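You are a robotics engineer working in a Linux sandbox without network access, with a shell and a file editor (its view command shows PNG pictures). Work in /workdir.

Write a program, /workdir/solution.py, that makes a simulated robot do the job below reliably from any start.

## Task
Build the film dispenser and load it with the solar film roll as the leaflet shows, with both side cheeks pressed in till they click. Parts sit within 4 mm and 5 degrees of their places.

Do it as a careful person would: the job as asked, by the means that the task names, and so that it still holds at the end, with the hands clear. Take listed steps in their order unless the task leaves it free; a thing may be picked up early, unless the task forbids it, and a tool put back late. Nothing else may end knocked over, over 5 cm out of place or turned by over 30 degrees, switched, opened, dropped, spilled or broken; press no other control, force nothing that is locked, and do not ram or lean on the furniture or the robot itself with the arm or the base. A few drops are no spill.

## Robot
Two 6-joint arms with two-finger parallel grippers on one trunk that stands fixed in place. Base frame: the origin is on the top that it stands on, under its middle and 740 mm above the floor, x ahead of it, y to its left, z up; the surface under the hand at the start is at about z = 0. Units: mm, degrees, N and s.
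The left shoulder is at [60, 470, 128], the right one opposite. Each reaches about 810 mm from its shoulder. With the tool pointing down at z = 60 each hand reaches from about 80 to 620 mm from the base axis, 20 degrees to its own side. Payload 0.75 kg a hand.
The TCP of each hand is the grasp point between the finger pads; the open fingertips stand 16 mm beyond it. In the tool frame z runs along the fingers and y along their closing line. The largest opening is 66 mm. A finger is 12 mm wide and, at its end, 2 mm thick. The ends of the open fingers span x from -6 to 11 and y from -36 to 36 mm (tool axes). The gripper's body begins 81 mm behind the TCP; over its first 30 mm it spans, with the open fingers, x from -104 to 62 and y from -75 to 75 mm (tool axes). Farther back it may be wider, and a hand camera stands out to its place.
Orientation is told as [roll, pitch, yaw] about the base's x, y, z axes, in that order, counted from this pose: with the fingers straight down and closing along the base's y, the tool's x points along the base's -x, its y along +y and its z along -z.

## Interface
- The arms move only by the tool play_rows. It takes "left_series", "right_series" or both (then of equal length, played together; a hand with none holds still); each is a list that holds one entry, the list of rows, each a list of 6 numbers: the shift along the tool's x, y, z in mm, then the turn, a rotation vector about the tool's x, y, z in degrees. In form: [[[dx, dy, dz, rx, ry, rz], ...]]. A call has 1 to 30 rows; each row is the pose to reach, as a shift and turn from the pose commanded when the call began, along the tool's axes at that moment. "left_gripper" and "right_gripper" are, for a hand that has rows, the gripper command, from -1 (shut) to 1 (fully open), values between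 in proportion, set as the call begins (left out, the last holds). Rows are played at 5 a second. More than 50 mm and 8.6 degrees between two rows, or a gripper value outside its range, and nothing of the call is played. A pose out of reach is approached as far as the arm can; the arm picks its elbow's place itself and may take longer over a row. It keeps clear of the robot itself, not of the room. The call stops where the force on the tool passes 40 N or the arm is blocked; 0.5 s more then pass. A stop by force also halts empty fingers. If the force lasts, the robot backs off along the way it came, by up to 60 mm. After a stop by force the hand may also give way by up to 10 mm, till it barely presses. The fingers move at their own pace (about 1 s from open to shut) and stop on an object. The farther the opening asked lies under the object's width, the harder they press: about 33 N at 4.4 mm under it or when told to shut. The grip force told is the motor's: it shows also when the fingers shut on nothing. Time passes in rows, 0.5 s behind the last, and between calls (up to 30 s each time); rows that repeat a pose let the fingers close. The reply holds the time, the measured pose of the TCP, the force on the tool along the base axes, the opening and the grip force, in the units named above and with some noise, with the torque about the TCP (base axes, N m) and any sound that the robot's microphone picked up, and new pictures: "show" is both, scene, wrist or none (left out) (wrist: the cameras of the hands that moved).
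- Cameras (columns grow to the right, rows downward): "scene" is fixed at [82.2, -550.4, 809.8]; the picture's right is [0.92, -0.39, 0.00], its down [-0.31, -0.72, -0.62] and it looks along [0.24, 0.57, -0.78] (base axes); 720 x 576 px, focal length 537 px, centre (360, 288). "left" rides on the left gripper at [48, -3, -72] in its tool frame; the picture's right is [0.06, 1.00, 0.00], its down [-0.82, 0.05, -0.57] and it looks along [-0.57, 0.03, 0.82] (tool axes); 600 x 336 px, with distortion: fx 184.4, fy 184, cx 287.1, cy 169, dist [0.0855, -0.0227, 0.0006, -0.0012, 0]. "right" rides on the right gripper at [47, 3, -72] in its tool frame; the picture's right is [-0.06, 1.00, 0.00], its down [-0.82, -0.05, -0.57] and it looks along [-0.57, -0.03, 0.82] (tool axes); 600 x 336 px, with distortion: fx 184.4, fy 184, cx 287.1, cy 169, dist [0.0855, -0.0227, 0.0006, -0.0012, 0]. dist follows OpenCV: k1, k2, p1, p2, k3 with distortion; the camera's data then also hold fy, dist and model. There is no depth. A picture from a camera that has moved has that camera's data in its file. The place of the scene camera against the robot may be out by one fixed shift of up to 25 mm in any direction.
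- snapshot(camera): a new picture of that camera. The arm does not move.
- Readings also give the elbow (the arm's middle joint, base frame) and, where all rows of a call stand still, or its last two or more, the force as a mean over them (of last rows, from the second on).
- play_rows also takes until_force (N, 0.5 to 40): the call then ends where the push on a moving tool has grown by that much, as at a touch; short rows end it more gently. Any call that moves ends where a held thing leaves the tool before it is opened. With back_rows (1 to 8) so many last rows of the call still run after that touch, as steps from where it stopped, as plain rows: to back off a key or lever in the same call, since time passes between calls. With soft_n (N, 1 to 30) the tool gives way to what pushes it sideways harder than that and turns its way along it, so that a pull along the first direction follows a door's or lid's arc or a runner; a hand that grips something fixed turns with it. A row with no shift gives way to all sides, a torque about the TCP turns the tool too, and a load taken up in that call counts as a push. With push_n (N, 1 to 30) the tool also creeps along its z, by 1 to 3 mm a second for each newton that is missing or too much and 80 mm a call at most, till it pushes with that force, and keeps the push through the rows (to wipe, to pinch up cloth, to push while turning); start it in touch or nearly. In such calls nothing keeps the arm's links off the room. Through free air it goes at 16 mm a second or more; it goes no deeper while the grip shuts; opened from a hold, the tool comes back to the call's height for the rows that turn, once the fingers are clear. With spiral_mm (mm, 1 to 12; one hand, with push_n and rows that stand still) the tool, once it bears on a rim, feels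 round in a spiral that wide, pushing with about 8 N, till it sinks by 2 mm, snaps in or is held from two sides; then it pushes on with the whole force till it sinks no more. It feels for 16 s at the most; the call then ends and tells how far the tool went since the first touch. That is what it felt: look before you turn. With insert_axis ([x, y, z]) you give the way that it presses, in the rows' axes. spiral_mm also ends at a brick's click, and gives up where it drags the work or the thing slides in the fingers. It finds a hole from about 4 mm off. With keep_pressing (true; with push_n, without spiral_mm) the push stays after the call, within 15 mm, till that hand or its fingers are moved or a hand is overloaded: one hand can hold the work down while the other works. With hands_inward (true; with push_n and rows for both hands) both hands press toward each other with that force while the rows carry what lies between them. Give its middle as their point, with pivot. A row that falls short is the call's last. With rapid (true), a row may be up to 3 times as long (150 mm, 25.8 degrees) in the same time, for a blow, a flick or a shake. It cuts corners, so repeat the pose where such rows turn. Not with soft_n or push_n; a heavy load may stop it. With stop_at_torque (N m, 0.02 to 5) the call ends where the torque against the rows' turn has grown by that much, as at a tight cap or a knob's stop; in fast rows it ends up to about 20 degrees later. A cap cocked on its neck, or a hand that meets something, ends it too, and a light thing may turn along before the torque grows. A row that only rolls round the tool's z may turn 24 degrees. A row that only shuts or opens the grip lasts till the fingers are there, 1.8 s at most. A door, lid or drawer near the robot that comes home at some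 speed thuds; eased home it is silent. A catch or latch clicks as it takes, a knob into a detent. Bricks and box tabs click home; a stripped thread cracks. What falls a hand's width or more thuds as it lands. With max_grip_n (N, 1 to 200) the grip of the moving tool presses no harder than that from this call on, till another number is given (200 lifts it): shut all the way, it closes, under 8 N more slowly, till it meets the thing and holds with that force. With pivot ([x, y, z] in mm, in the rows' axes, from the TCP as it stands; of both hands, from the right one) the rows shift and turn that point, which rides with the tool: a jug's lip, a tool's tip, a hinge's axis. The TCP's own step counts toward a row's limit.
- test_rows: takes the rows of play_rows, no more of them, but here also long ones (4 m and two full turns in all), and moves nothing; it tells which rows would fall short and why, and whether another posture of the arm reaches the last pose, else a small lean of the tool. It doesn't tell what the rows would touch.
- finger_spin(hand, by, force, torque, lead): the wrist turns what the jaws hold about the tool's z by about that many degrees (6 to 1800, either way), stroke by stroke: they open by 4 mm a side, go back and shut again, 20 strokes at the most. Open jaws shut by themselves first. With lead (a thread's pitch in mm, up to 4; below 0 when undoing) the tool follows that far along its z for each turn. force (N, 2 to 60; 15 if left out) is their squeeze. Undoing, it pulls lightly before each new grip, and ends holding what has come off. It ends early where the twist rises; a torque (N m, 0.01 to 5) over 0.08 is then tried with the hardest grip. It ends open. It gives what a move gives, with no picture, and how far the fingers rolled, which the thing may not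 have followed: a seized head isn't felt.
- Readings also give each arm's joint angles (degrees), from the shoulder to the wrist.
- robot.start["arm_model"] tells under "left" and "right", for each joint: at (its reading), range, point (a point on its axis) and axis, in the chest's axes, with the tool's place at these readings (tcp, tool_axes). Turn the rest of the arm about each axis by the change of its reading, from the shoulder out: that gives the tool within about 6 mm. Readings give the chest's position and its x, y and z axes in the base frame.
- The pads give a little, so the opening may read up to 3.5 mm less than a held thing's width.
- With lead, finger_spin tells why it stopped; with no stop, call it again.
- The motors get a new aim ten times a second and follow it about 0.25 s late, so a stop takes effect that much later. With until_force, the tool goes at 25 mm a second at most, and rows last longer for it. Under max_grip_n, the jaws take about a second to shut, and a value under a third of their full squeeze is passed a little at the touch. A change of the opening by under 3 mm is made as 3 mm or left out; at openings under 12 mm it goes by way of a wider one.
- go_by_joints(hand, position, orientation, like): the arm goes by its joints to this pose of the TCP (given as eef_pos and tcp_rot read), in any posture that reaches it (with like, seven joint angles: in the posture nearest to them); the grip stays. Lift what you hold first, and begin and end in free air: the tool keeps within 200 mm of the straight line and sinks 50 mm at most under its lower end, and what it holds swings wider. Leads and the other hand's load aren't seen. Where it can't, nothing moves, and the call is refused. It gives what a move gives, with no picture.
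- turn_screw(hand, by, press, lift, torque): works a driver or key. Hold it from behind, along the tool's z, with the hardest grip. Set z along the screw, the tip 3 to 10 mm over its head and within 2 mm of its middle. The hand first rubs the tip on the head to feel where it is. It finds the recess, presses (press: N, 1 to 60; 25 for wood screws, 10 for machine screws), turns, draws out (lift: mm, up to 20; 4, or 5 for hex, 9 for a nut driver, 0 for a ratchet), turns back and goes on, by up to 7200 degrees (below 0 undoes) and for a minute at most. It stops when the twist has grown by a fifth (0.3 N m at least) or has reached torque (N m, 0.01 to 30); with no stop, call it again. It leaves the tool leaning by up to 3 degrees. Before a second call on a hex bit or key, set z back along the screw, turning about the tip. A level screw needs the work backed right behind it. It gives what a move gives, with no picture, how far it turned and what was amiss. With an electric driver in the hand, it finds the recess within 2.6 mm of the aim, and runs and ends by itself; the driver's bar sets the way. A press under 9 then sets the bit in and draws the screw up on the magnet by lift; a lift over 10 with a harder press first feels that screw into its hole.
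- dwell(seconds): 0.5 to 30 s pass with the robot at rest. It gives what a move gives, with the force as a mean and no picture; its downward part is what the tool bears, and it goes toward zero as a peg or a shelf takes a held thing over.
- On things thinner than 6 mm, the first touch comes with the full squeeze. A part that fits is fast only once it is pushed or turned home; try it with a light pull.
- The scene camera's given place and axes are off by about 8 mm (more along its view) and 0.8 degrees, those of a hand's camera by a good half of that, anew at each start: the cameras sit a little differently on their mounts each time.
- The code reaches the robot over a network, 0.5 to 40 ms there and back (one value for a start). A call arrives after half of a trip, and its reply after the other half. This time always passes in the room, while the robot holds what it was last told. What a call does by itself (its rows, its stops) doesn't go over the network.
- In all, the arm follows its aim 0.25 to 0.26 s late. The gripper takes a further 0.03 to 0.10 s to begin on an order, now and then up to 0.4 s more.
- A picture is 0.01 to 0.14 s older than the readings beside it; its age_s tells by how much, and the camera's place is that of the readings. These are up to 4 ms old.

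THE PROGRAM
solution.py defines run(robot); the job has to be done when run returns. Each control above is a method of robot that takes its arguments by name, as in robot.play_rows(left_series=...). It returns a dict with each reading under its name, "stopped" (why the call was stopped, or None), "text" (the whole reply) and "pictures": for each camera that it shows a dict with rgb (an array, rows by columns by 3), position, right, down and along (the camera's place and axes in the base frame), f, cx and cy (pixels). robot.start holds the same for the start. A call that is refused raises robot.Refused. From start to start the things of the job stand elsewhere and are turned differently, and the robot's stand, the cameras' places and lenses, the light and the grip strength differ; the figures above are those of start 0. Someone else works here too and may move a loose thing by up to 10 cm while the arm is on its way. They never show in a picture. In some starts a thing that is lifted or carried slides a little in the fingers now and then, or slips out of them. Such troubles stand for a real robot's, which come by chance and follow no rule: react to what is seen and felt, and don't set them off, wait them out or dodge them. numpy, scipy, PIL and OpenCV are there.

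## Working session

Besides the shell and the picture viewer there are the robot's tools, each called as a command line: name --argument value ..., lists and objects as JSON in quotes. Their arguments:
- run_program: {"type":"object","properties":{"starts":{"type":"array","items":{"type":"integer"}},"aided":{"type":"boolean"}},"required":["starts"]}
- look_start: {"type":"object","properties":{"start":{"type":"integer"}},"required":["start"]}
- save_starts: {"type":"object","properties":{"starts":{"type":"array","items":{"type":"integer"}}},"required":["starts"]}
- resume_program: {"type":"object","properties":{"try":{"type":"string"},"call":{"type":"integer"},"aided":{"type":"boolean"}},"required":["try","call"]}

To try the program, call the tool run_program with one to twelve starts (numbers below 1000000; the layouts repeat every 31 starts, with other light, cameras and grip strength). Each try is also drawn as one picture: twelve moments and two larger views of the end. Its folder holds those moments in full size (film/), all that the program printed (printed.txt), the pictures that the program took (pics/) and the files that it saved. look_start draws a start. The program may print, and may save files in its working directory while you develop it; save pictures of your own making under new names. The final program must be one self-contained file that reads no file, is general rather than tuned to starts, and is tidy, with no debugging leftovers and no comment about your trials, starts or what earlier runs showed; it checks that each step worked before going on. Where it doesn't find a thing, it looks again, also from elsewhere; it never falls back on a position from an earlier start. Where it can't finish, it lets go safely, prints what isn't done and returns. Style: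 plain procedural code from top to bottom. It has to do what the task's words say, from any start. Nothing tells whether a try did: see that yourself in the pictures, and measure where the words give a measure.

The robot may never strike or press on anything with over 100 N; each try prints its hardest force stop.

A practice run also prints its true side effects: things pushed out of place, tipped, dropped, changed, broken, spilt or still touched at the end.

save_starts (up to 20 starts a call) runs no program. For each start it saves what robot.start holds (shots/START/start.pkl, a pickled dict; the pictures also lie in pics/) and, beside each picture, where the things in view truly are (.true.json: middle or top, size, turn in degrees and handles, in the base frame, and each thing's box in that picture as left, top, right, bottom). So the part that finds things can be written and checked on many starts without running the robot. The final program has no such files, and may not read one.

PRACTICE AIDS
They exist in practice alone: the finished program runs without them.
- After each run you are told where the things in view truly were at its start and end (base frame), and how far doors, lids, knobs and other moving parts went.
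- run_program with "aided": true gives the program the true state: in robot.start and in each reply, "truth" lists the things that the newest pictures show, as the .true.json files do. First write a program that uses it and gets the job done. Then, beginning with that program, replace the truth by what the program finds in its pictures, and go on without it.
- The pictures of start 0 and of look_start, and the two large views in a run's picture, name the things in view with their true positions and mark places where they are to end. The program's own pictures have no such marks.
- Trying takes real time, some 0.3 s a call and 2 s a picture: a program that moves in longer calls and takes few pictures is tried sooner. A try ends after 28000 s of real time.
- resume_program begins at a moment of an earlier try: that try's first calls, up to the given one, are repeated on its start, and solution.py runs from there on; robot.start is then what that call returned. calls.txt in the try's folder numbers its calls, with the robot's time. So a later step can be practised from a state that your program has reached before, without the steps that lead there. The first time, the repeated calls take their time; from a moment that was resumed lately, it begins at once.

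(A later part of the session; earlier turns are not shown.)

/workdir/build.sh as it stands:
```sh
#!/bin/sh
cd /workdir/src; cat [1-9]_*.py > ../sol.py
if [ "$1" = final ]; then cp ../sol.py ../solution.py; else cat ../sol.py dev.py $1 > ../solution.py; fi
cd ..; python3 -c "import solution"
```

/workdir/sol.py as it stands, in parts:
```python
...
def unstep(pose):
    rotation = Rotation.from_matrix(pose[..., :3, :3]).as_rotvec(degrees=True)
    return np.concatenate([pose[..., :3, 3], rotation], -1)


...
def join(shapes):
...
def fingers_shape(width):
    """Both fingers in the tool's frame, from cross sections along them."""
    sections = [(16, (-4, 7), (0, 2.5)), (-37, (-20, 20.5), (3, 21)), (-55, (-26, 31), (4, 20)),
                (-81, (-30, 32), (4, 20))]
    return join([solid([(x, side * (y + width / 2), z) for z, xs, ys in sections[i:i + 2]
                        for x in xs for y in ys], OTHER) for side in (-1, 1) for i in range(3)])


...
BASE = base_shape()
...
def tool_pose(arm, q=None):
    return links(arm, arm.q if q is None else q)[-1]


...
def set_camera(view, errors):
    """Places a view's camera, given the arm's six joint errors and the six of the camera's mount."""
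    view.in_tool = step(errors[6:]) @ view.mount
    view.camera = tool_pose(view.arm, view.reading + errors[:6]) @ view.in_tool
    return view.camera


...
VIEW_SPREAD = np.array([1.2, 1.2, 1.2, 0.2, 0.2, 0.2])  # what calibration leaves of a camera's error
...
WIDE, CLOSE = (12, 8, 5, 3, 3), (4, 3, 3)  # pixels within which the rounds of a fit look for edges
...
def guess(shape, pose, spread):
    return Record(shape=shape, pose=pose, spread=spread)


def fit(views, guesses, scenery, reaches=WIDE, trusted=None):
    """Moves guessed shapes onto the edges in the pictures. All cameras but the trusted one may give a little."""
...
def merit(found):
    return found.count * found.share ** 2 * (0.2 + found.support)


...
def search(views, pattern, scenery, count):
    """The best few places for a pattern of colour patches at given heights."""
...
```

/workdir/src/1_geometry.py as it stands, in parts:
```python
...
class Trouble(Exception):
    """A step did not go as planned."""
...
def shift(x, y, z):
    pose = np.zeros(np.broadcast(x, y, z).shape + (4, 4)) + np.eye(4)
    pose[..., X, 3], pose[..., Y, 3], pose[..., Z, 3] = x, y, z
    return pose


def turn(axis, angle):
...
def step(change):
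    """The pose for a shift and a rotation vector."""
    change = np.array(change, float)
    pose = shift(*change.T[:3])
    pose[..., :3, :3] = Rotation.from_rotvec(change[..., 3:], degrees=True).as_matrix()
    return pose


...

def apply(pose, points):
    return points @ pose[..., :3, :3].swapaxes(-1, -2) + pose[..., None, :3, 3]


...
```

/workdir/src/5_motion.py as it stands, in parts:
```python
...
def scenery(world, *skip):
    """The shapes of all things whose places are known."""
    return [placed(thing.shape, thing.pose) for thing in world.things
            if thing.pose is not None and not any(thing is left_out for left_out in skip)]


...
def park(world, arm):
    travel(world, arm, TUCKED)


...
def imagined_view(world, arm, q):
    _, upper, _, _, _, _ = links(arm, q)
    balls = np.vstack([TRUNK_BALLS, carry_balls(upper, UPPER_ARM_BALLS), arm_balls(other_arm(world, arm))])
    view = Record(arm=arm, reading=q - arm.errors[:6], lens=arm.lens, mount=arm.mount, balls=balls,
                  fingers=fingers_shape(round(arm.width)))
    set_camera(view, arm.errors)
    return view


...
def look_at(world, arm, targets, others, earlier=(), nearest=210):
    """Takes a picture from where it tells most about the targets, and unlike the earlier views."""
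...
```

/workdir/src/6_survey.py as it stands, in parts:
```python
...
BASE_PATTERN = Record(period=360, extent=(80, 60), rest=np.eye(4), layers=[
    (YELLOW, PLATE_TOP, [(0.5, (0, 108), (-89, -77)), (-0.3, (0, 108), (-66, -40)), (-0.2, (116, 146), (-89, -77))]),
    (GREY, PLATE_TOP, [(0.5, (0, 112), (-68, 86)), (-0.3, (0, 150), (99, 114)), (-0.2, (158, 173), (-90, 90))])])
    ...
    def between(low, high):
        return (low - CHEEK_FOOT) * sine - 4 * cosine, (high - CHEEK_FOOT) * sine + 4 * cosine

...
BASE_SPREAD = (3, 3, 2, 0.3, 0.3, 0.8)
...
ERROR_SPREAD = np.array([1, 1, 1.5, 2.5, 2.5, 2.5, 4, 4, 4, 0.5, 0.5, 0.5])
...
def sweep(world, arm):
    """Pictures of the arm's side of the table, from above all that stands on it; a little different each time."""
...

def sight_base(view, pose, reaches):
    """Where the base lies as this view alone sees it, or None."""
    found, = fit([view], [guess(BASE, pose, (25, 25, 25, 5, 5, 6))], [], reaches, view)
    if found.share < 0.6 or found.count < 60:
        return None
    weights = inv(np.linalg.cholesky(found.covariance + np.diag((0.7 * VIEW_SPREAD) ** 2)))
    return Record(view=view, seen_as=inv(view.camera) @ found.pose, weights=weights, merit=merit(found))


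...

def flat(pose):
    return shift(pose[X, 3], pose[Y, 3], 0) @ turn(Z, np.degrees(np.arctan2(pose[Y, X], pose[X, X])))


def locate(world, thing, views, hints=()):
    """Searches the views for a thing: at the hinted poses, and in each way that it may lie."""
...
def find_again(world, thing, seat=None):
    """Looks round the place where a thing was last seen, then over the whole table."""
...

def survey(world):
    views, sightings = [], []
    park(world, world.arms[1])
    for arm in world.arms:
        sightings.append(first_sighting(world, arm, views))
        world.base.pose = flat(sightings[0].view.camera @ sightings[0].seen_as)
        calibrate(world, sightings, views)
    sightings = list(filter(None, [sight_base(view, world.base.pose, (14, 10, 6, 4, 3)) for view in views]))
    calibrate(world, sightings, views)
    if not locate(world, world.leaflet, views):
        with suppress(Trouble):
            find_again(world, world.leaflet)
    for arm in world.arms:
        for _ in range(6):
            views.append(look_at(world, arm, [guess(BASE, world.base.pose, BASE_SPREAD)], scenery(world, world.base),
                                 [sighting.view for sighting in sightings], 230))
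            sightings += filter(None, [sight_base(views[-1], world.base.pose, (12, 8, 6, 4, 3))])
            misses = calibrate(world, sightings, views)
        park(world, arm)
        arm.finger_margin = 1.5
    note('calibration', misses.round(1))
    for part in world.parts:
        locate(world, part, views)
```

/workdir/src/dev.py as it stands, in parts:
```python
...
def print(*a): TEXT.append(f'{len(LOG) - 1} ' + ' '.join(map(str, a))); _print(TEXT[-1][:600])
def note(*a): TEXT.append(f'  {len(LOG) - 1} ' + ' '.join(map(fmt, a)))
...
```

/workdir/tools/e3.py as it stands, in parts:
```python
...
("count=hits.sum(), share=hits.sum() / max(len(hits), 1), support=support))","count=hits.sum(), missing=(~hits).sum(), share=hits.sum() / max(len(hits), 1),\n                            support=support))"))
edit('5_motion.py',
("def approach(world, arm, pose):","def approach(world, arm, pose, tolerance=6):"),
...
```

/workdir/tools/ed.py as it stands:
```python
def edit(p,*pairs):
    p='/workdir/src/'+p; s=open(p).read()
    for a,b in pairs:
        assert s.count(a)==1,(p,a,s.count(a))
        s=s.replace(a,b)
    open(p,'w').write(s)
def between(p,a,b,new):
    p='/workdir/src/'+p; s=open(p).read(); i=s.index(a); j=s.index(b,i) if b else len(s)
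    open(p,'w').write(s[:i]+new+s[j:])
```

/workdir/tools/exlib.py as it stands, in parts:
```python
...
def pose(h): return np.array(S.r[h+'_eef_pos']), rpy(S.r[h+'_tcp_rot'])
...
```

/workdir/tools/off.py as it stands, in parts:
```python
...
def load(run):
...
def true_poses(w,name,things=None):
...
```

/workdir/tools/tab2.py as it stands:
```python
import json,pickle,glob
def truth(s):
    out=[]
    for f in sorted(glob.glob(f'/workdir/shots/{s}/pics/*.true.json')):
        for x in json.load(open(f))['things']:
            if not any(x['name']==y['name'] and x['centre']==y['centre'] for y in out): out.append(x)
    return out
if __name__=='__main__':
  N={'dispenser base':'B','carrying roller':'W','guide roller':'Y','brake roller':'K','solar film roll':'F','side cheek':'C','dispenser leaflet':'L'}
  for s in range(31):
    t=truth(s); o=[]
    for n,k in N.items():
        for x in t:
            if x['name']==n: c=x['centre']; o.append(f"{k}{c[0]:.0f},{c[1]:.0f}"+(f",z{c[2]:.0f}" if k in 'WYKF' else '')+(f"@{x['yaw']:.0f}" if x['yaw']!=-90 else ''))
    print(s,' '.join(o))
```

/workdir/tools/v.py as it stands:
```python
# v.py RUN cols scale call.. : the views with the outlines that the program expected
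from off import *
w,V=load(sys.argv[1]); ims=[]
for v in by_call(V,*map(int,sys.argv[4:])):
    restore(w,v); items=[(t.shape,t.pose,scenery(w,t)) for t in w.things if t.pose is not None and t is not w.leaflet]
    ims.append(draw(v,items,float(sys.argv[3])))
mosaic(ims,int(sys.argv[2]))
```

View /workdir/view/c.png

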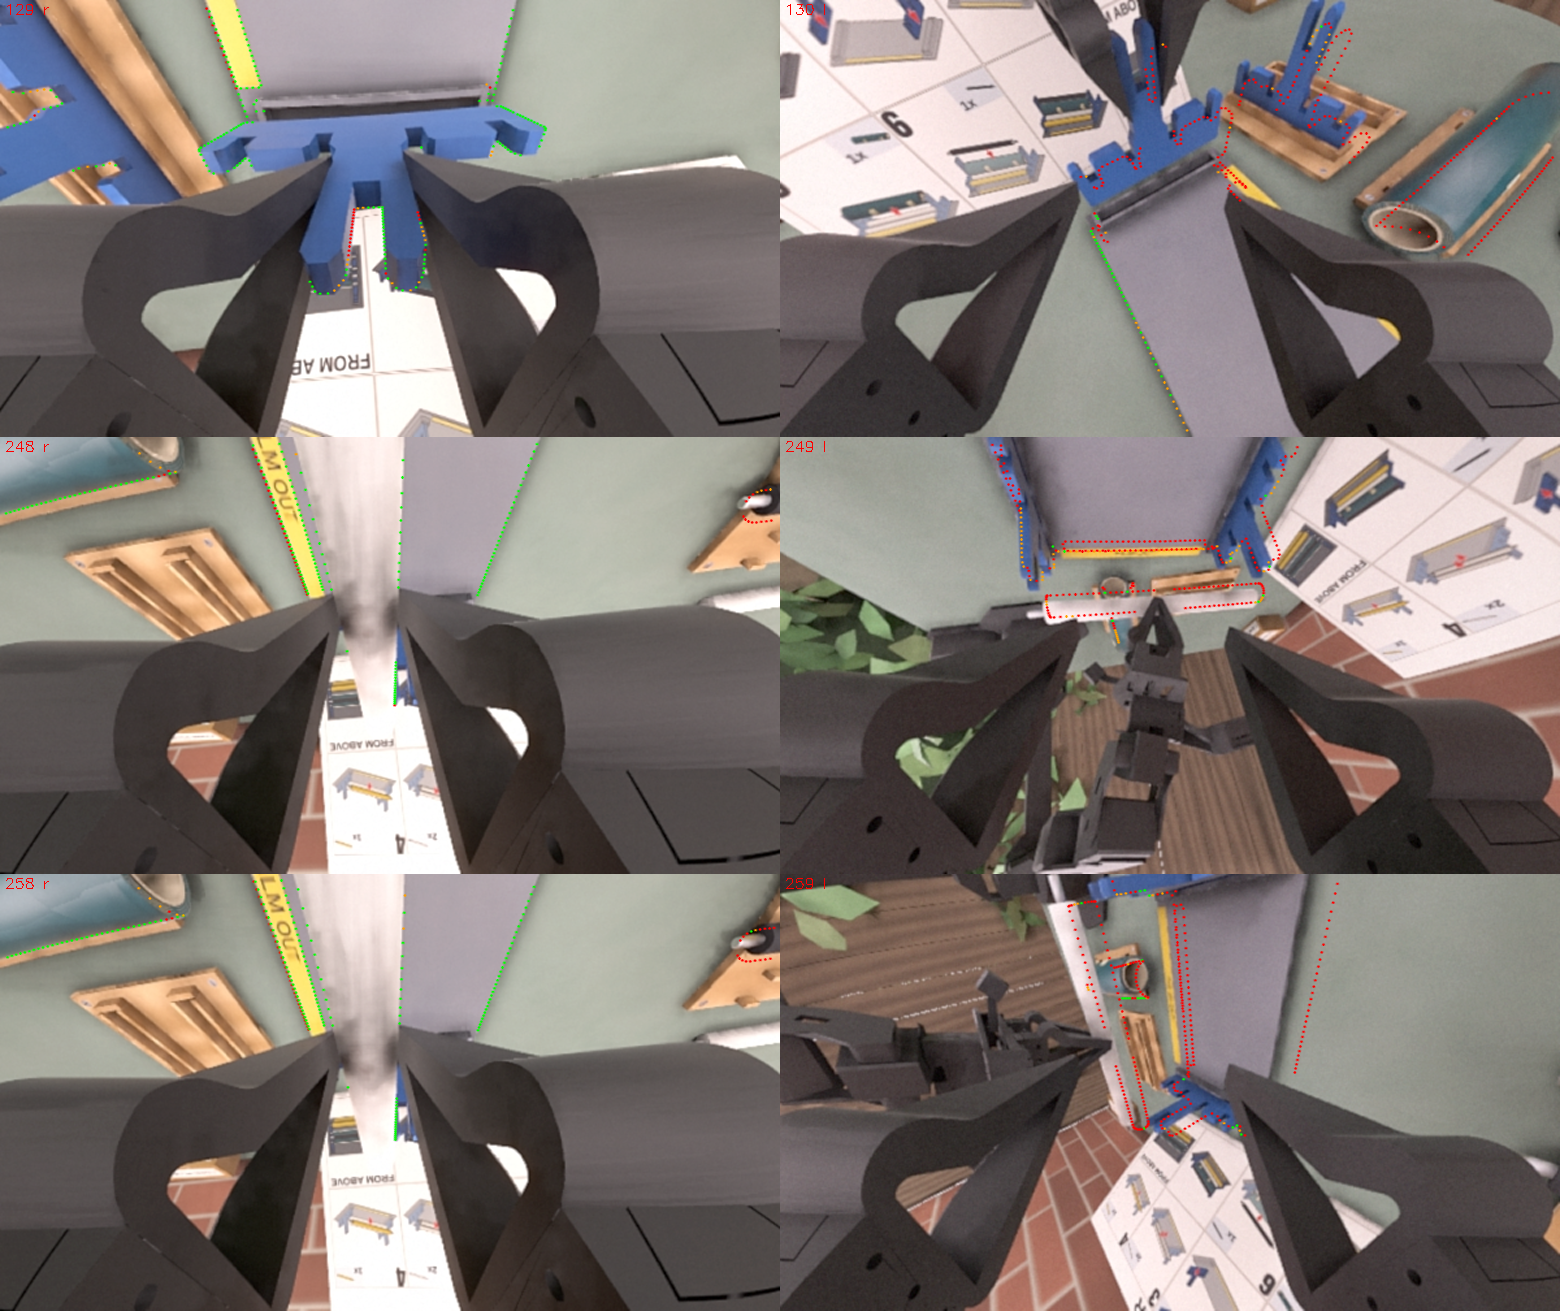

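```bash
cd /workdir/tools; cat > cal.py <<'E'
# cal.py RUN : base sightings of all views (wide search) against the run's calibration
from off import *
w,V=load(sys.argv[1]); B=[v.note['poses'][0] for v in V if v.note and v.note['poses'][0] is not None and 'survey' not in v.note['where'] ][0]
print('base',unstep(B),unstep(true_poses(w,'base')[0]))
hi=int(sys.argv[2]) if sys.argv[2:] else 70
for v in V:
    if v.call>hi: break
    f,=fit([v],[guess(BASE,B,(25,25,25,5,5,6))],[],(24,16,12,8,6,4,3),v)
    print(v.call,v.arm.name[0],v.note['where'][1],(v.reading).round(),f.change.round(1),f.count,round(f.share,2),f.spread.round(1))
E
./py cal.py 022_start77 260 | cut -c1-190 | grep -v " r sight\| r check"
```

```text
base [ 289.88 -183.4     0.      0.      0.     -6.15] [ 298. -184.    0.    0.    0.   -7.]
4 l sweep [ 15. -11.  87.   0. 105.  85.] [ 6.3 -4.6  3.8  1.  -0.6  1.3] 56 0.62 [ 5.5 20.8  9.9  1.   1.1  1.3]
6 l sweep [ -5.  -0.  75.   0. 106.   0.] [15.2 -6.5  8.1  0.9  2.1 -0.2] 23 0.92 [ 6.3 17.5 13.3  4.4  2.1  2.8]
8 l sweep [-50.   1.  74.   0. 106.   0.] [ 7.7 -8.5  0.4  0.3 -0.4  0.4] 60 0.69 [0.9 3.2 3.2 0.8 1.3 0.9]
10 l sweep [-35.  -4.  79.   0. 105.  85.] [ -2.1 -11.6  -8.4   0.   -0.6   0.2] 75 0.72 [ 4.3 14.6 11.3  1.4  1.   0.9]
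13 l sweep [-70.  -9.  84.  -0. 105. -85.] [18.  -0.5 -0.9  0.  -1.   0.5] 221 0.85 [0.7 1.2 1.4 0.3 0.3 0.2]
16 r sweep [-15. -11.  87.  -0. 104. -85.] [-0.1  2.7 -2.9 -0.2  0.3  0.3] 98 0.71 [ 1.8 10.3 10.3  1.5  0.8  0.6]
18 r sweep [  5.   0.  74.   0. 106.  -0.] [-0.4 -0.6  0.5 -0.2 -0.1  0. ] 160 0.87 [0.4 2.5 4.6 1.  0.6 0.2]
20 r sweep [ 50.   1.  74.  -0. 106.   0.] [ 0.1 -0.2 -0.2 -0.   0.   0. ] 270 0.89 [0.2 0.2 0.4 0.5 0.4 0.1]
22 r sweep [ 35.  -4.  79.  -0. 105. -85.] [ 0.3 -0.1 -0.2 -0.1  0.1 -0. ] 241 0.84 [0.2 0.3 0.8 0.5 0.5 0.1]
25 r sweep [ 70. -10.  85.   0. 105.  85.] [ 0.4 -0.  -0.2  0.2  0.1  0.1] 266 0.86 [0.2 0.3 0.8 0.7 0.3 0.1]
29 l look_at [-79.  33.  59.  25.  55. 122.] [ 5.7  1.8  1.  -0.5  0.2  0.5] 348 0.87 [0.2 0.2 0.3 0.2 0.3 0.1]
31 l look_at [-84.  22.  77.  30.  47. 147.] [11.2  2.7  2.7 -0.6  0.1  0.7] 329 0.83 [0.2 0.2 0.4 0.2 0.2 0.1]
33 l look_at [-80.  40.  40.  15.  75. 156.] [ 6.6  5.4  1.3 -0.4 -0.1  0.5] 340 0.89 [0.1 0.2 0.3 0.3 0.2 0.1]
35 l look_at [-81.  43.  44.  33.  69.  94.] [ 4.3  1.3  1.5 -0.9 -0.1  0.7] 379 0.9 [0.2 0.2 0.2 0.2 0.2 0.1]
37 l look_at [-65.  34.  48.  -5.  62. 150.] [ 0.4  0.8 -0.6 -0.1  0.5 -0.1] 346 0.87 [0.2 0.2 0.3 0.3 0.3 0.1]
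40 l look_at [-74.  32.  57.   8.  75.   4.] [ 0.5 -8.1  2.5 -0.4 -0.1  0.2] 270 0.87 [0.1 0.4 0.5 0.2 0.3 0.1]
45 r look_at [ -1. -37. 132.  48.  66. 140.] [ 0.7  0.1  0.1 -0.   0.3 -0. ] 311 0.88 [0.2 0.3 0.3 0.2 0.3 0.1]
47 r look_at [ 71.   4.  94. -14.  79. 162.] [-0.1 -0.1  0.5  0.   0.1  0. ] 281 0.88 [0.1 0.1 0.3 0.2 0.2 0.1]
51 r look_at [  52.  -27.  120.   -7.   54. -147.] [ 0.3  0.1  0.4  0.   0.4 -0. ] 347 0.94 [0.2 0.2 0.3 0.3 0.3 0.1]
53 r look_at [103. -43. 138. -49.  90. -43.] [-0.2  0.5 -0.4  0.  -0.1 -0.1] 298 0.89 [0.2 0.4 0.7 0.3 0.3 0.1]
55 r look_at [  63.  -13.  116.  -23.   63. -101.] [ 0.1  0.1  0.2  0.1  0.2 -0. ] 447 0.94 [0.2 0.1 0.2 0.2 0.2 0.1]
57 r look_at [  32.    5.   89.    9.   81. -135.] [-0.3 -0.1  0.2 -0.1 -0.1 -0. ] 354 0.84 [0.1 0.1 0.4 0.3 0.2 0.1]
76 l look_at [-54.  26.  52. -25.  60. -70.] [  2.6 -11.1   8.3  -1.    1.1  -0.9] 149 0.78 [1.3 0.9 2.5 0.9 0.9 0.3]
78 l sight [-54.  26.  52. -25.  60. -70.] [  2.9 -11.5   7.7  -1.    1.2  -1. ] 148 0.77 [1.3 0.9 2.5 0.9 0.8 0.3]
85 l look_at [ -65.   34.   59.  -16.   53. -145.] [ 5.2 -2.4  1.4 -0.1  0.2 -0.3] 325 0.88 [0.3 0.2 0.3 0.3 0.2 0.1]
88 l look_at [-76.  34.  57.  10.  57.   8.] [ -2.6 -10.1   3.2  -0.5   0.3   0. ] 321 0.87 [0.1 0.6 0.3 0.3 0.2 0.1]
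91 l look_at [-86.  14.  90.  35.  37. 152.] [13.4  1.1  3.5 -0.8  0.1  0.6] 309 0.85 [0.3 0.3 0.6 0.3 0.2 0.1]
99 l look_at [-78.  35.  62.  52.  46. 146.] [13.7 -2.8  9.1 -1.4 -0.2  0.7] 255 0.82 [0.4 0.2 0.3 0.4 0.4 0.2]
101 l sight [-78.  35.  62.  52.  46. 146.] [13.6 -2.8  9.2 -1.4 -0.3  0.8] 254 0.82 [0.4 0.2 0.3 0.4 0.4 0.2]
110 l look_at [-77.  28.  68.  16.  51. 157.] [ 8.3  2.3  1.5 -0.4  0.1  0.4] 346 0.87 [0.1 0.2 0.2 0.2 0.2 0.1]
113 l look_at [-64.  24.  66.  -9.  67.   2.] [ -2.1 -11.6   4.1  -0.3   0.1  -0.3] 317 0.9 [0.2 0.4 0.4 0.2 0.2 0.1]
116 l look_at [ -68.   32.   59.  -10.   59. -114.] [ 7.7 -4.6  3.8 -0.2  0.  -0.1] 319 0.84 [0.1 0.2 0.4 0.3 0.2 0.1]
122 l look_at [-78.  38.  70.  71.  42. 100.] [13.9 -3.7  9.6 -1.8 -0.3  0.7] 166 0.88 [0.7 0.3 2.1 0.5 1.  0.2]
124 l sight [-78.  37.  70.  71.  42. 100.] [14.  -3.9  9.5 -1.7 -0.3  0.7] 168 0.89 [0.7 0.3 2.2 0.4 1.  0.2]
130 l sight [-78.  37.  70.  71.  42. 100.] [13.1 -2.9  8.2 -7.4  1.5  0.9] 109 0.56 [0.8 0.8 2.2 1.  1.1 0.3]
134 l sight [-78.  37.  70.  71.  42. 100.] [13.7 -3.9 10.2 -1.8 -0.1  0.8] 103 0.54 [0.9 0.4 2.9 0.6 1.5 0.2]
140 l sight [-78.  37.  70.  71.  42. 100.] [13.7 -3.7  9.7 -2.  -0.3  0.8] 101 0.54 [0.9 0.4 2.9 0.7 1.6 0.2]
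156 l sight [-78.  37.  70.  72.  42. 100.] [14.1 -4.  10.3 -1.7  0.2  0.7] 101 0.54 [0.9 0.4 2.7 0.7 1.5 0.2]
177 l look_at [-37.  49.  49. -68.  95. -88.] [-6.  -7.9  1.4  0.4 -0.3 -1.5] 132 0.5 [0.4 0.8 0.7 0.3 0.5 0.5]
179 l sight [-37.  49.  49. -68.  95. -88.] [-6.1 -8.3  1.3  0.5 -0.6 -1.3] 125 0.47 [0.5 0.8 0.7 0.3 0.5 0.5]
185 l look_at [ -45.   23.   74.  -34.   57. -123.] [ 2.7 -7.2  0.8  0.1  0.2 -0.8] 253 0.67 [0.3 0.4 0.5 0.2 0.2 0.2]
188 l look_at [-60.  39.  39.  -1.  81.  22.] [ -5.2 -13.6   0.4  -1.2  -0.1   0.2] 228 0.65 [0.9 0.8 1.2 0.3 0.3 0.2]
191 l look_at [-67.  34.  57.  16.  56. 138.] [ 5.5 -0.4  1.7 -0.7 -0.   0.4] 183 0.57 [0.3 0.3 0.4 0.4 0.5 0.2]
197 l look_at [ -51.   29.   74.  -60.   72. -126.] [-5.3 -5.6 -1.4  0.3  0.1 -1.7] 221 0.71 [0.2 0.3 0.3 0.3 0.3 0.1]
199 l sight [ -51.   29.   74.  -60.   72. -126.] [-5.2 -5.4 -1.2  0.3  0.1 -1.7] 220 0.71 [0.2 0.3 0.3 0.3 0.3 0.2]
205 l sight [ -51.   29.   74.  -60.   72. -126.] [-5.7 -5.5 -1.1  0.3  0.  -1.6] 248 0.79 [0.2 0.3 0.3 0.2 0.3 0.1]
209 l sight [ -51.   29.   74.  -60.   72. -126.] [ -2.2 -10.4 -12.7  -5.   -0.2  -1.3] 148 0.47 [0.3 0.4 0.6 0.5 0.4 0.3]
223 l sight [ -51.   29.   74.  -60.   72. -126.] [  0.7 -13.7 -18.5  -6.8   1.5  -2.6] 138 0.44 [0.4 0.5 0.6 0.5 0.4 0.2]
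247 l look_at [-69.  18.  66.  -2.  60.  22.] [  1.7 -34.8 -15.3   4.2   3.5  -3.6] 90 0.34 [0.4 3.2 1.6 1.1 0.5 0.5]
249 l sight [-69.  18.  66.  -2.  60.  22.] [  1.6 -41.6 -18.2   6.5   2.1  -2. ] 89 0.34 [0.4 1.9 1.3 0.6 0.5 0.4]
257 l look_at [-57.  10. 101. -58.  35.  -4.] [ -4.2 -35.9  -6.1  -6.4   0.7  -1.6] 111 0.54 [0.3 1.5 2.  0.6 0.5 0.4]
259 l sight [-57.  10. 101. -58.  35.  -4.] [ -4.2 -34.9  -5.1  -6.1   0.6  -1.4] 117 0.57 [0.3 1.3 1.7 0.6 0.5 0.4]
```

```bash
cd /workdir/tools; grep calibration ../runs/0{15,16,18,19,20,21,22}*/notes.txt | awk '{m=0;s="";for(i=4;i<=NF;i++){if($i>3)s=s" "i-3":"$i}; printf "%s n%d%s | ", substr($1,9,11), NF-3, s} END{print ""}' | sed 's/_start/_/g; s/\/ / /g'
```

```text
015_0 n22 | 015_1 n21 9:21.9 | 015_10 n19 1:3.2 6:18.2 10:3.4 | 015_11 n19 | 015_3 n18 | 015_30 n20 5:3.2 | 015_4 n22 2:3.1 | 015_5 n20 | 015_6 n21 | 015_7 n20 3:3.7 8:25.0 19:3.3 | 015_8 n22 2:3.7 7:3.1 | 015_9 n20 1:3.3 3:3.2 | 016_13 n19 | 016_14 n19 | 016_16 n20 15:3.4 | 016_17 n22 | 016_18 n21 | 016_19 n21 | 016_2 n22 | 016_20 n19 1:3.2 10:3.3 | 016_22 n16 | 016_3 n18 | 018_12 n21 6:3.5 8:3.2 | 018_15 n19 | 018_21 n21 | 018_23 n19 | 018_24 n20 | 018_25 n22 | 019_15 n19 | 019_22 n16 | 019_26 n21 1:3.6 | 019_27 n22 | 019_28 n21 | 019_29 n21 15:3.4 | 020_33 n22 | 020_43 n21 | 020_46 n19 | 020_52 n21 8:3.9 | 020_53 n18 | 020_54 n18 6:18.7 | 020_55 n20 | 020_56 n22 | 020_57 n21 | 020_58 n22 2:3.6 | 020_59 n21 1:3.2 | 020_60 n21 | 021_61 n21 5:3.7 | 021_62 n21 | 021_63 n20 | 021_64 n22 | 021_65 n18 | 021_66 n22 | 021_67 n20 2:8.2 | 021_68 n20 | 021_69 n20 3:3.8 9:17.7 | 021_70 n22 | 021_71 n21 1:3.3 3:3.4 4:13.3 10:8.8 12:12.1 14:7.1 | 021_72 n20 | 022_73 n19 | 022_74 n21 6:3.3 8:3.1 | 022_75 n19 | 022_76 n18 | 022_77 n15 2:3.1 9:9.8 | 022_78 n20 15:3.2 |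 022_79 n22 | 022_80 n20 8:21.6 | 
```

```bash
cd /workdir/tools; ./py cal.py 021_start71 60 | cut -c1-190; python3 - <<'E'
import sys; sys.path.insert(0,'.')
E
sed -n '/^def sight_base/,/^def flat/p' ../src/6_survey.py >/dev/null; ls
```

```text
base [ 297.23 -120.94    0.      0.      0.      2.88] [ 305. -125.    0.    0.    0.    3.]
4 l sweep [ 15. -11.  86.   0. 105.  84.] [-2.2 -5.  -1.3  1.3 -0.4  0.6] 69 0.72 [ 2.4 20.1 10.5  1.1  0.9  1.1]
6 l sweep [ -5.  -0.  74.   0. 106.   0.] [ 1.1 -6.2  5.2  0.5  0.7  0.3] 55 0.71 [ 1.8 12.5 11.2  4.6  1.3  0.9]
8 l sweep [-50.   0.  74.  -0. 106.  -0.] [ 2.  -3.2 -0.6  0.3  0.6 -0.3] 78 0.67 [0.7 1.7 1.9 0.5 1.  0.6]
10 l sweep [-35.  -4.  78.   0. 105.  85.] [-2.  -7.9 -7.9  0.7 -0.7 -0.1] 74 0.69 [ 5.9 11.4 10.1  1.5  1.   1. ]
13 l sweep [-70. -10.  85.  -0. 104. -85.] [ 7.7  0.8  2.   0.2 -0.8  0.3] 164 0.82 [0.5 3.4 4.2 0.8 0.3 0.2]
16 r sweep [-15. -11.  87.   0. 105. -86.] [ 2.6  8.7 -9.2  0.1 -0.2  0.1] 76 0.66 [ 4.2 12.8 10.9  1.4  1.   0.8]
18 r sweep [  5.   0.  74.  -0. 106.  -0.] [ 0.1  1.8 -2.  -0.   0.2  0.1] 160 0.92 [1.4 4.2 5.5 0.9 0.6 0.3]
20 r sweep [ 50.   0.  74.  -0. 106.   1.] [-0.3 -0.2  0.1 -0.2  0.   0.1] 280 0.86 [0.2 0.2 0.6 0.5 0.4 0.1]
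22 r sweep [ 35.  -3.  78.   0. 105. -85.] [ 0.4  0.8 -0.5 -0.4 -0.2  0. ] 232 0.84 [0.3 0.4 0.7 0.4 0.5 0.2]
25 r sweep [ 70.  -9.  85.   0. 104.  85.] [-0.  -0.  -0.2  0.1  0.3  0.1] 221 0.87 [0.4 0.3 0.9 1.  0.4 0.2]
29 l look_at [ -72.   42.   41.    6.   81. -164.] [ 3.2 -2.1  7.1 -0.1 -0.9 -0.1] 251 1.0 [0.3 0.3 0.2 0.2 0.3 0.1]
33 l look_at [-61.  12.  87.  -7.  45. 162.] [ 0.7  1.1  1.7 -0.1 -0.1 -0. ] 297 0.89 [0.2 0.2 0.3 0.2 0.3 0.1]
35 l look_at [-82.  33.  57.  31.  72. 105.] [ 2.8 -1.   6.1 -0.3 -0.3 -0.1] 280 0.91 [0.2 0.2 0.3 0.3 0.3 0.1]
38 l look_at [-86.   3. 112.  74.  48.  38.] [ 0.6 -0.   0.2 -0.  -0.1 -0.4] 300 0.91 [0.2 0.4 0.4 0.2 0.3 0.2]
41 l look_at [-52.  40.  48. -39.  90. -54.] [ 0.7 -2.6  5.2  0.3 -0.   0.1] 397 0.89 [0.2 0.2 0.2 0.2 0.2 0.1]
44 l look_at [ -49.   10.  100.  -51.   31. -150.] [-1.9  0.2 -0.1  0.5  0.1  0.1] 280 0.88 [0.2 0.4 0.4 0.3 0.3 0.2]
49 r look_at [ 21. -34. 134.  38.  48. 152.] [ 0.1  0.  -0.8 -0.2  0.  -0. ] 300 0.87 [0.3 0.3 0.3 0.2 0.3 0.1]
52 r look_at [40. 17. 81. 25. 93. 51.] [ 0.3 -0.   0.3  0.1 -0.2  0. ] 387 0.93 [0.2 0.2 0.2 0.2 0.2 0.1]
55 r look_at [  62.  -17.  115.  -19.   50. -138.] [ 0.5 -0.1  0.2 -0.1  0.3 -0.1] 341 0.93 [0.2 0.2 0.3 0.3 0.4 0.1]
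57 r look_at [  68.   23.   66.  -27.   90. -130.] [-0.4 -0.   0.4 -0.   0.2 -0.1] 373 0.92 [0.2 0.2 0.3 0.2 0.2 0.1]
59 r look_at [ 72.  11.  91. -36.  81. -83.] [-0.1  0.3  0.3  0.   0.3 -0.1] 366 0.95 [0.2 0.2 0.2 0.2 0.2 0.1]
an1.py
an2.py
an3.py
bl.py
body.py
cal.py
calib.py
cams.py
cases.py
cheekfit.py
col.py
crop.py
cv.py
det.py
e1.py
e2.py
e3.py
e4.py
e_.py
ed.py
en.py
ends.py
ev.py
exlib.py
exlib2.py
film.py
fing.py
fingfit.py
fo.py
fr.py
grid.py
ih.py
kin.py
misc.py
mkset.py
mkset2.py
mont.py
moved.py
moves.py
ms.py
mv.py
n.sh
off.py
paths.py
plan.py
py
rect.py
refit.py
sg.py
sh.py
show.py
sights.py
slips.py
spd.py
st.py
t1.py
t10.py
t11.py
t12.py
t13.py
t14.py
t15.py
t16.py
t2.py
t3.py
t4.py
t5.py
t6.py
t7.py
t8.py
t9.py
tab.py
tab2.py
tr.py
tt.py
v.py
vis.py
x1.py
```

```bash
cd /workdir/tools; cat > e_.py <<'E'
from ed import *
between('6_survey.py', 'def sight_base(', 'def flat(', '''def sight_base(view, pose):
    """Notes where the base lies as this view alone sees it, unless the view has a better sighting."""
    for reaches in WIDE, (28, 20, 14, 10, 6, 4, 3):
        found, = fit([view], [guess(BASE, pose, (25, 25, 25, 5, 5, 6))], [], reaches, view)
        if found.share > 0.6 and found.count >= 60 and merit(found) > view.merit:
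            view.merit, view.base = merit(found), inv(view.camera) @ found.pose
            view.weights = inv(np.linalg.cholesky(found.covariance + np.diag((0.7 * VIEW_SPREAD) ** 2)))


def calibrate(world, views):
    """Finds the errors of both arms, and the base's place, that explain the sightings of the base."""
    def misses(values):
        base, rows = shift(*values[24:26], 0) @ turn(Z, values[26]), [values[:24] / np.tile(ERROR_SPREAD, 2)]
        for arm, errors, own in zip(world.arms, values[:24].reshape(2, 12), sighted):
            if own:
                seen = (tool_pose(arm, [view.reading + errors[:6] for view in own]) @ step(errors[6:])
                        @ np.array([view.mount @ view.base for view in own]))
                rows.append(np.array([view.weights for view in own]) @ unstep(inv(base) @ seen)[..., None])
        return np.concatenate([row.ravel() for row in rows])

    sighted = [[view for view in views if view.arm is arm and view.merit] for arm in world.arms]
    values = np.r_[world.arms[0].errors, world.arms[1].errors, world.base.pose[:2, 3], yaw_of(world.base.pose)]
    for scale in (40, 12, 3):  # false sightings lose their say by degrees
        values = least_squares(misses, values, loss='cauchy', f_scale=scale).x
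    world.base.pose = shift(*values[24:26], 0) @ turn(Z, values[26])
    for arm, errors in zip(world.arms, values[:24].reshape(2, 12)):
        arm.errors, arm.q = errors, arm.reading + errors[:6]
    for view in views:
        set_camera(view, view.arm.errors)
    for view, misfit in zip(sighted[0] + sighted[1], norm(misses(values)[24:].reshape(-1, 6), axis=1)):
        view.agrees = misfit < 4.5
        view.misfit = misfit


def recalibrate(world, views):
    for view in views:
        if not view.agrees:
            sight_base(view, world.base.pose)
    calibrate(world, views)


def first_sighting(world, arm, views):
    """Finds the base for an arm that is not calibrated yet, so each view is searched by itself."""
    for _ in range(3):
        own = sweep(world, arm)
        park(world, arm)
        views += own
        for view in own:
            for place in search([view], BASE_PATTERN, [], 2):
                sight_base(view, place)
        own.sort(key=lambda view: view.merit)
        for view in own[:-1]:
            view.merit = 0
        if own[-1].merit:
            return flat(own[-1].camera @ own[-1].base)
    raise Trouble('the base was not found')


''')
edit('6_survey.py', ('''def flat(pose):
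    return shift(pose[X, 3], pose[Y, 3], 0) @ turn(Z, np.degrees(np.arctan2(pose[Y, X], pose[X, X])))


''', ''))
edit('1_geometry.py', ('''def apply(pose''', '''def yaw_of(pose):
    return np.degrees(np.arctan2(pose[Y, X], pose[X, X]))


def flat(pose):
    return shift(pose[X, 3], pose[Y, 3], 0) @ turn(Z, yaw_of(pose))


def apply(pose'''))
between('6_survey.py', 'def survey(', None, '''def survey(world):
    views = []
    park(world, world.arms[1])
    for arm in world.arms:
        world.base.pose = first_sighting(world, arm, views)
        calibrate(world, views)
    recalibrate(world, views)
    if not locate(world, world.leaflet, views):
        with suppress(Trouble):
            find_again(world, world.leaflet)
    for arm in world.arms:
        close_ups = []
        while sum(view.agrees for view in close_ups) < 6 and len(close_ups) < 12:
            close_ups.append(look_at(world, arm, [guess(BASE, world.base.pose, BASE_SPREAD)], scenery(world, world.base),
                                     [view for view in views if view.merit], 230))
            views.append(close_ups[-1])
            recalibrate(world, views)
        park(world, arm)
        arm.finger_margin = 1.5
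    note('calibration', np.array([view.misfit for view in views if view.merit]), unstep(world.base.pose))
    for part in world.parts:
        locate(world, part, views)
''')
edit('5_motion.py', ("""                  fingers=fingers_shape(round(arm.width)))""", """                  fingers=fingers_shape(round(arm.width)), merit=0, agrees=False)"""))
E
python3 e_.py; cd ..; ./build.sh; cd tools; cat > t17.py <<'E'
# t17.py RUN.. : replays the survey's calibration offline
from off import *
for run in sys.argv[1:]:
    w,V=load(run); t0=time.process_time(); old=[v.note['poses'][0] for v in V if v.note and 'survey' not in v.note['where'] and 'first_sighting' not in v.note['where'] and v.note['poses'][0] is not None][0]
    V=[v for v in V if 'survey' in v.note['where'] and 'find_again' not in v.note['where']]
    for a in w.arms: a.errors=np.zeros(12); a.finger_margin=5
    for v in V: set_camera(v,v.arm.errors)
    views=[]
    sol.park=lambda *a:None
    for a in w.arms:
        S=[v for v in V if v.arm is a and 'sweep' in v.note['where']]
        sol.sweep=lambda *x:[S.pop(0) for _ in range(5)]
        w.base.pose=first_sighting(w,a,views); calibrate(w,views)
    recalibrate(w,views)
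    for v in V:
        if 'look_at' in v.note['where']: set_camera(v,v.arm.errors); views.append(v); recalibrate(w,views)
    T=true_poses(w,'base')[0]
    print(run,'old',(old-T)[:2,3].round(),'new',(w.base.pose-T)[:2,3].round(),' '.join(f'{v.misfit:.0f}' if v.merit else '-' for v in views),f'{time.process_time()-t0:.0f}s',flush=True)
E
./py t17.py 022_start77 021_start71 021_start69 022_start80 020_start54 021_start67
```

```text
022_start77 old [-8.  1.] new [-5. -2.] - - - 2 1 1 1 0 0 1 0 1 1 1 1 1 1 1 1 1 1 1 25s
021_start71 old [-8.  4.] new [-3. -1.] 3 - 2 2 5 2 3 1 2 1 2 1 2 2 2 1 2 1 1 1 2 1 19s
021_start69 old [3. 5.] new [3. 4.] - - 2 3 4 3 3 2 2 2 2 2 2 2 2 2 2 2 2 2 3 3 17s
022_start80 old [3. 4.] new [3. 4.] - 2 1 1 1 - 2 1 1 22 0 1 1 2 1 2 1 1 2 1 1 2 20s
020_start54 old [ 6. -4.] new [-169.   61.] - - 13 - - - - - - 2 - - - - - - - - - - - - 36s
021_start67 old [-2.  3.] new [-2.  3.] 2 - 1 1 1 3 2 2 2 2 1 1 1 1 0 1 2 2 2 2 2 1 16s
```

```bash
cd /workdir/tools; cat > t18.py <<'E'
# t18.py RUN.. : each sweep view's own sighting of the base against the truth
from off import *
for run in sys.argv[1:]:
    w,V=load(run); V=[v for v in V if 'first_sighting' in v.note['where']]; T=true_poses(w,'base')[0]; s=run[-11:]
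    for a in w.arms: a.errors=np.zeros(12); a.finger_margin=5
    for v in V:
        set_camera(v,v.arm.errors)
        for place in search([v],BASE_PATTERN,[],2): sight_base(v,place)
        if v.merit: e=unstep(inv(T)@v.camera@v.base); s+=f' | {v.merit:.0f} {norm(e[:3]):.0f},{norm(e[3:]):.0f}'+'!!'*int(norm(e[:3])>50 or norm(e[3:])>12)
        else: s+=' | -'
    print(s,flush=True)
E
./py t18.py 020_start54 022_start80 022_start77 019_start22 016_start3 015_start1 015_start7 015_start10; ./py v.py 020_start54 3 .85 4 6 8 10 13 16 18 20 22 25
```

```text
020_start54 | - | 34 54,6!! | 183 33,5 | 171 31,5 | 125 34,4 | - | - | - | 28 26,178!! | 46 36,174!!
022_start80 | - | - | 95 15,3 | 41 27,3 | - | - | - | 170 29,5 | 80 41,5 | -
022_start77 | - | - | - | 30 41,5 | 34 44,8 | 38 18,3 | - | 209 23,3 | 137 13,3 | 174 37,4
019_start22 | - | - | - | 41 16,2 | 116 8,2 | - | - | 146 5,6 | 155 14,6 | 181 22,6
016_start3 | - | - | 164 28,3 | 92 40,4 | 191 28,3 | - | - | 183 26,4 | 95 25,3 | 192 23,3
015_start1 | 67 42,3 | - | 94 15,4 | 25 24,5 | 101 14,4 | 65 31,3 | - | 156 23,4 | 120 20,2 | 123 17,3
015_start7 | - | - | - | 50 14,3 | 139 9,3 | 59 42,6 | - | 241 44,7 | 176 46,6 | 178 37,6
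015_start10 | - | - | 23 16,1 | 37 21,1 | 155 19,2 | 33 41,6 | 96 27,5 | 185 16,4 | 168 14,5 | 169 24,5
```

View /workdir/view/c.png

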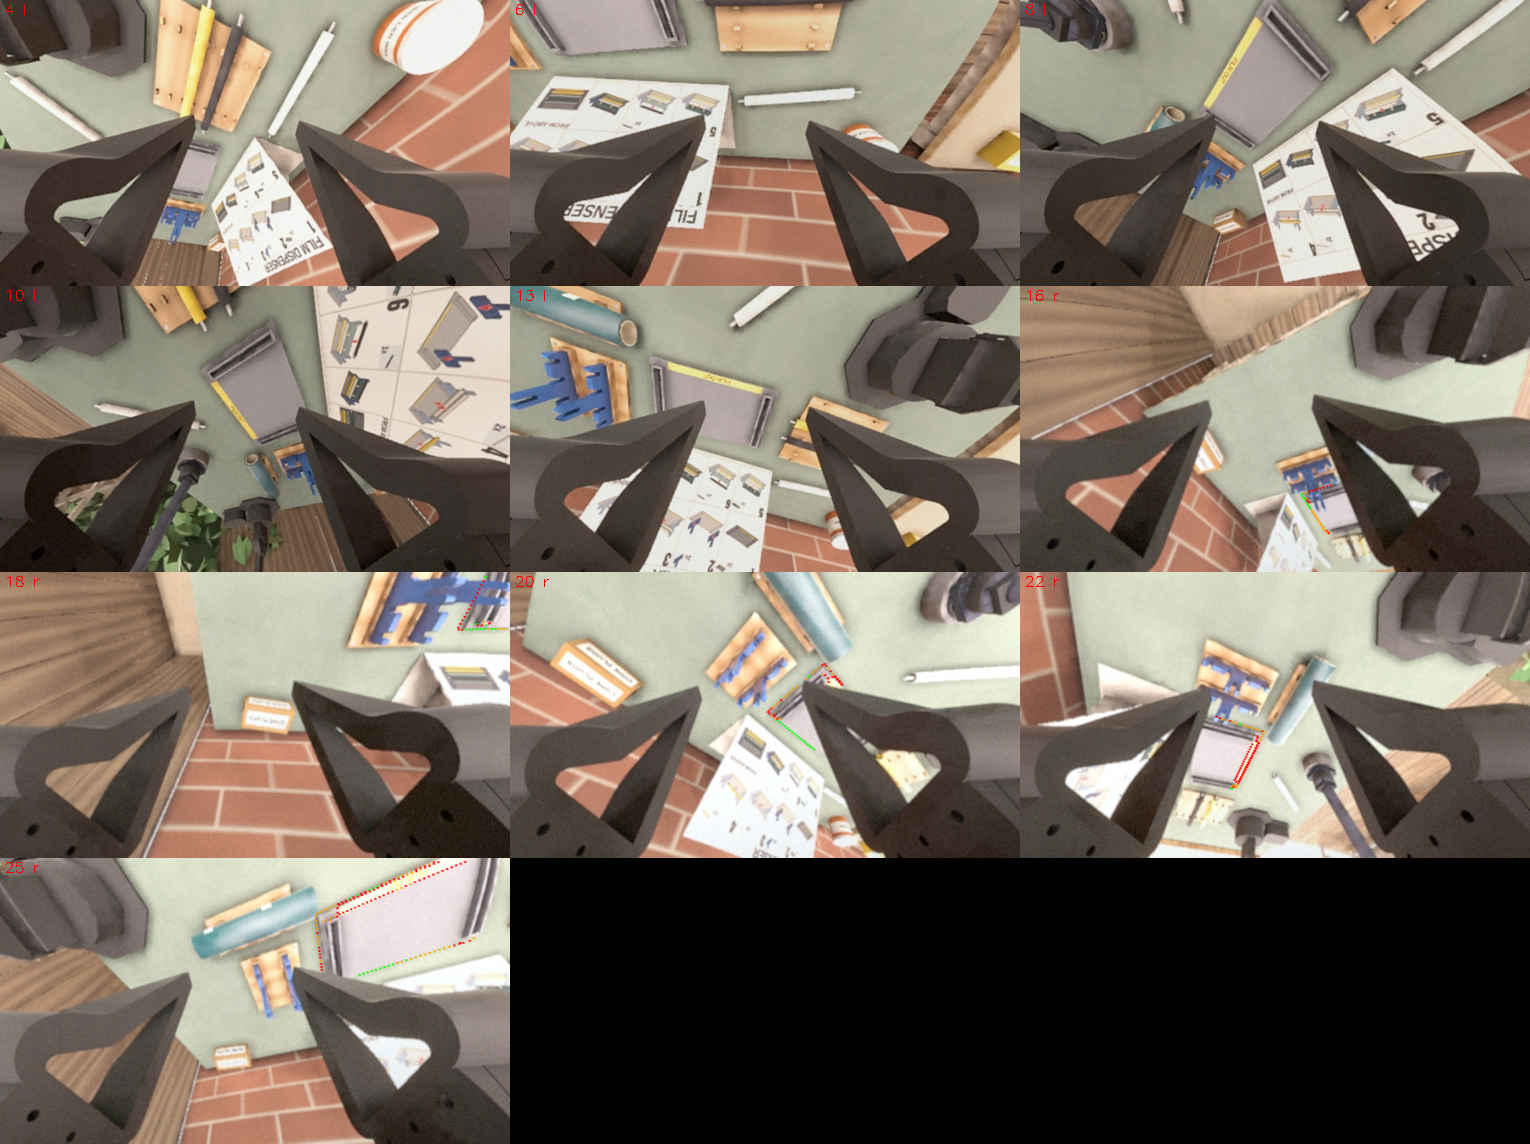

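```bash
cd /workdir/tools; R=$(ls ../runs | grep "^01[5689]\|^02" | while read r; do [ -f ../runs/$r/log.pkl ] && echo $r; done); echo $R | wc -w; echo $R | tr ' ' '\n' | xargs -P2 -n8 ./py t18.py > /tmp/t18.txt 2>&1; awk -F'|' '{l=0;r=0;for(i=2;i<=NF;i++){v=$i+0; if(i<=6){if(v>l)l=v}else if(v>r)r=v}; if(l<70||r<70||$0~/!!/) print}' /tmp/t18.txt
```

```text
66
015_start0 | 19 58,5!! | - | - | 36 46,6 | 88 29,5 | - | - | 249 14,5 | 99 26,5 | 150 12,5
016_start17 | 37 68,5!! | - | 112 7,3 | 52 10,3 | 71 21,3 | 24 14,1 | - | 218 5,1 | 101 15,3 | 105 8,1
015_start5 | - | - | - | 48 55,5!! | 106 36,4 | 90 38,4 | 210 31,2 | 163 21,2 | 140 27,4 | 104 11,2
016_start19 | - | - | - | 59 19,3 | 50 8,3 | - | - | 172 17,2 | 73 21,2 | 77 21,3
018_start24 | - | - | 53 14,2 | - | - | 34 14,2 | 189 12,2 | 156 16,2 | 185 15,2 | 73 19,2
016_start2 | - | - | 33 33,3 | 30 28,4 | - | 18 19,2 | 122 8,2 | 174 5,2 | 89 9,2 | 149 21,2
018_start25 | 44 12,1 | - | 114 8,1 | 64 18,2 | 109 7,1 | 62 69,6!! | - | 120 19,4 | 59 30,4 | 148 29,4
016_start20 | - | - | - | 46 61,6!! | 99 39,5 | 50 13,3 | 187 13,2 | 172 13,2 | 158 12,2 | 91 25,2
019_start26 | - | 121 51,6!! | 83 25,5 | 40 29,5 | - | 24 17,3 | 184 20,3 | 167 19,3 | 79 14,2 | -
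020_start55 | - | - | 54 26,3 | - | - | 27 16,1 | 196 11,2 | 130 13,2 | 166 16,1 | 81 15,2
020_start33 | 45 46,5 | - | 69 34,3 | 38 28,4 | 51 38,5 | 26 17,2 | 137 11,3 | 172 11,2 | 73 7,3 | 40 17,3
020_start52 | - | - | - | 64 21,2 | 38 10,2 | 19 24,1 | - | 177 13,2 | 67 16,2 | 106 6,1
021_start62 | 18 60,4!! | - | - | 40 47,6 | 97 33,5 | - | - | 253 16,5 | 105 19,5 | 119 13,5
020_start54 | - | 34 54,6!! | 183 33,5 | 171 31,5 | 125 34,4 | - | - | - | 28 26,178!! | 46 36,174!!
021_start63 | 58 53,4!! | - | 84 24,4 | 24 31,5 | 90 9,4 | 58 42,2 | - | 153 22,3 | 100 30,3 | 108 15,3
021_start71 | - | - | 26 35,3 | 32 40,4 | 40 22,5 | 24 48,6 | - | 192 20,3 | 139 24,5 | 160 24,3
021_start72 | - | - | 21 7,1 | 42 13,0 | 158 3,2 | 34 50,6!! | - | 192 14,5 | 174 19,5 | 161 20,5
021_start67 | - | - | - | 30 55,5!! | 102 43,5 | 80 35,3 | 208 24,2 | 159 15,3 | 150 26,3 | 87 11,2
022_start77 | - | - | - | 30 41,5 | 34 44,8 | 38 18,3 | - | 209 23,3 | 137 13,3 | 174 37,4
```

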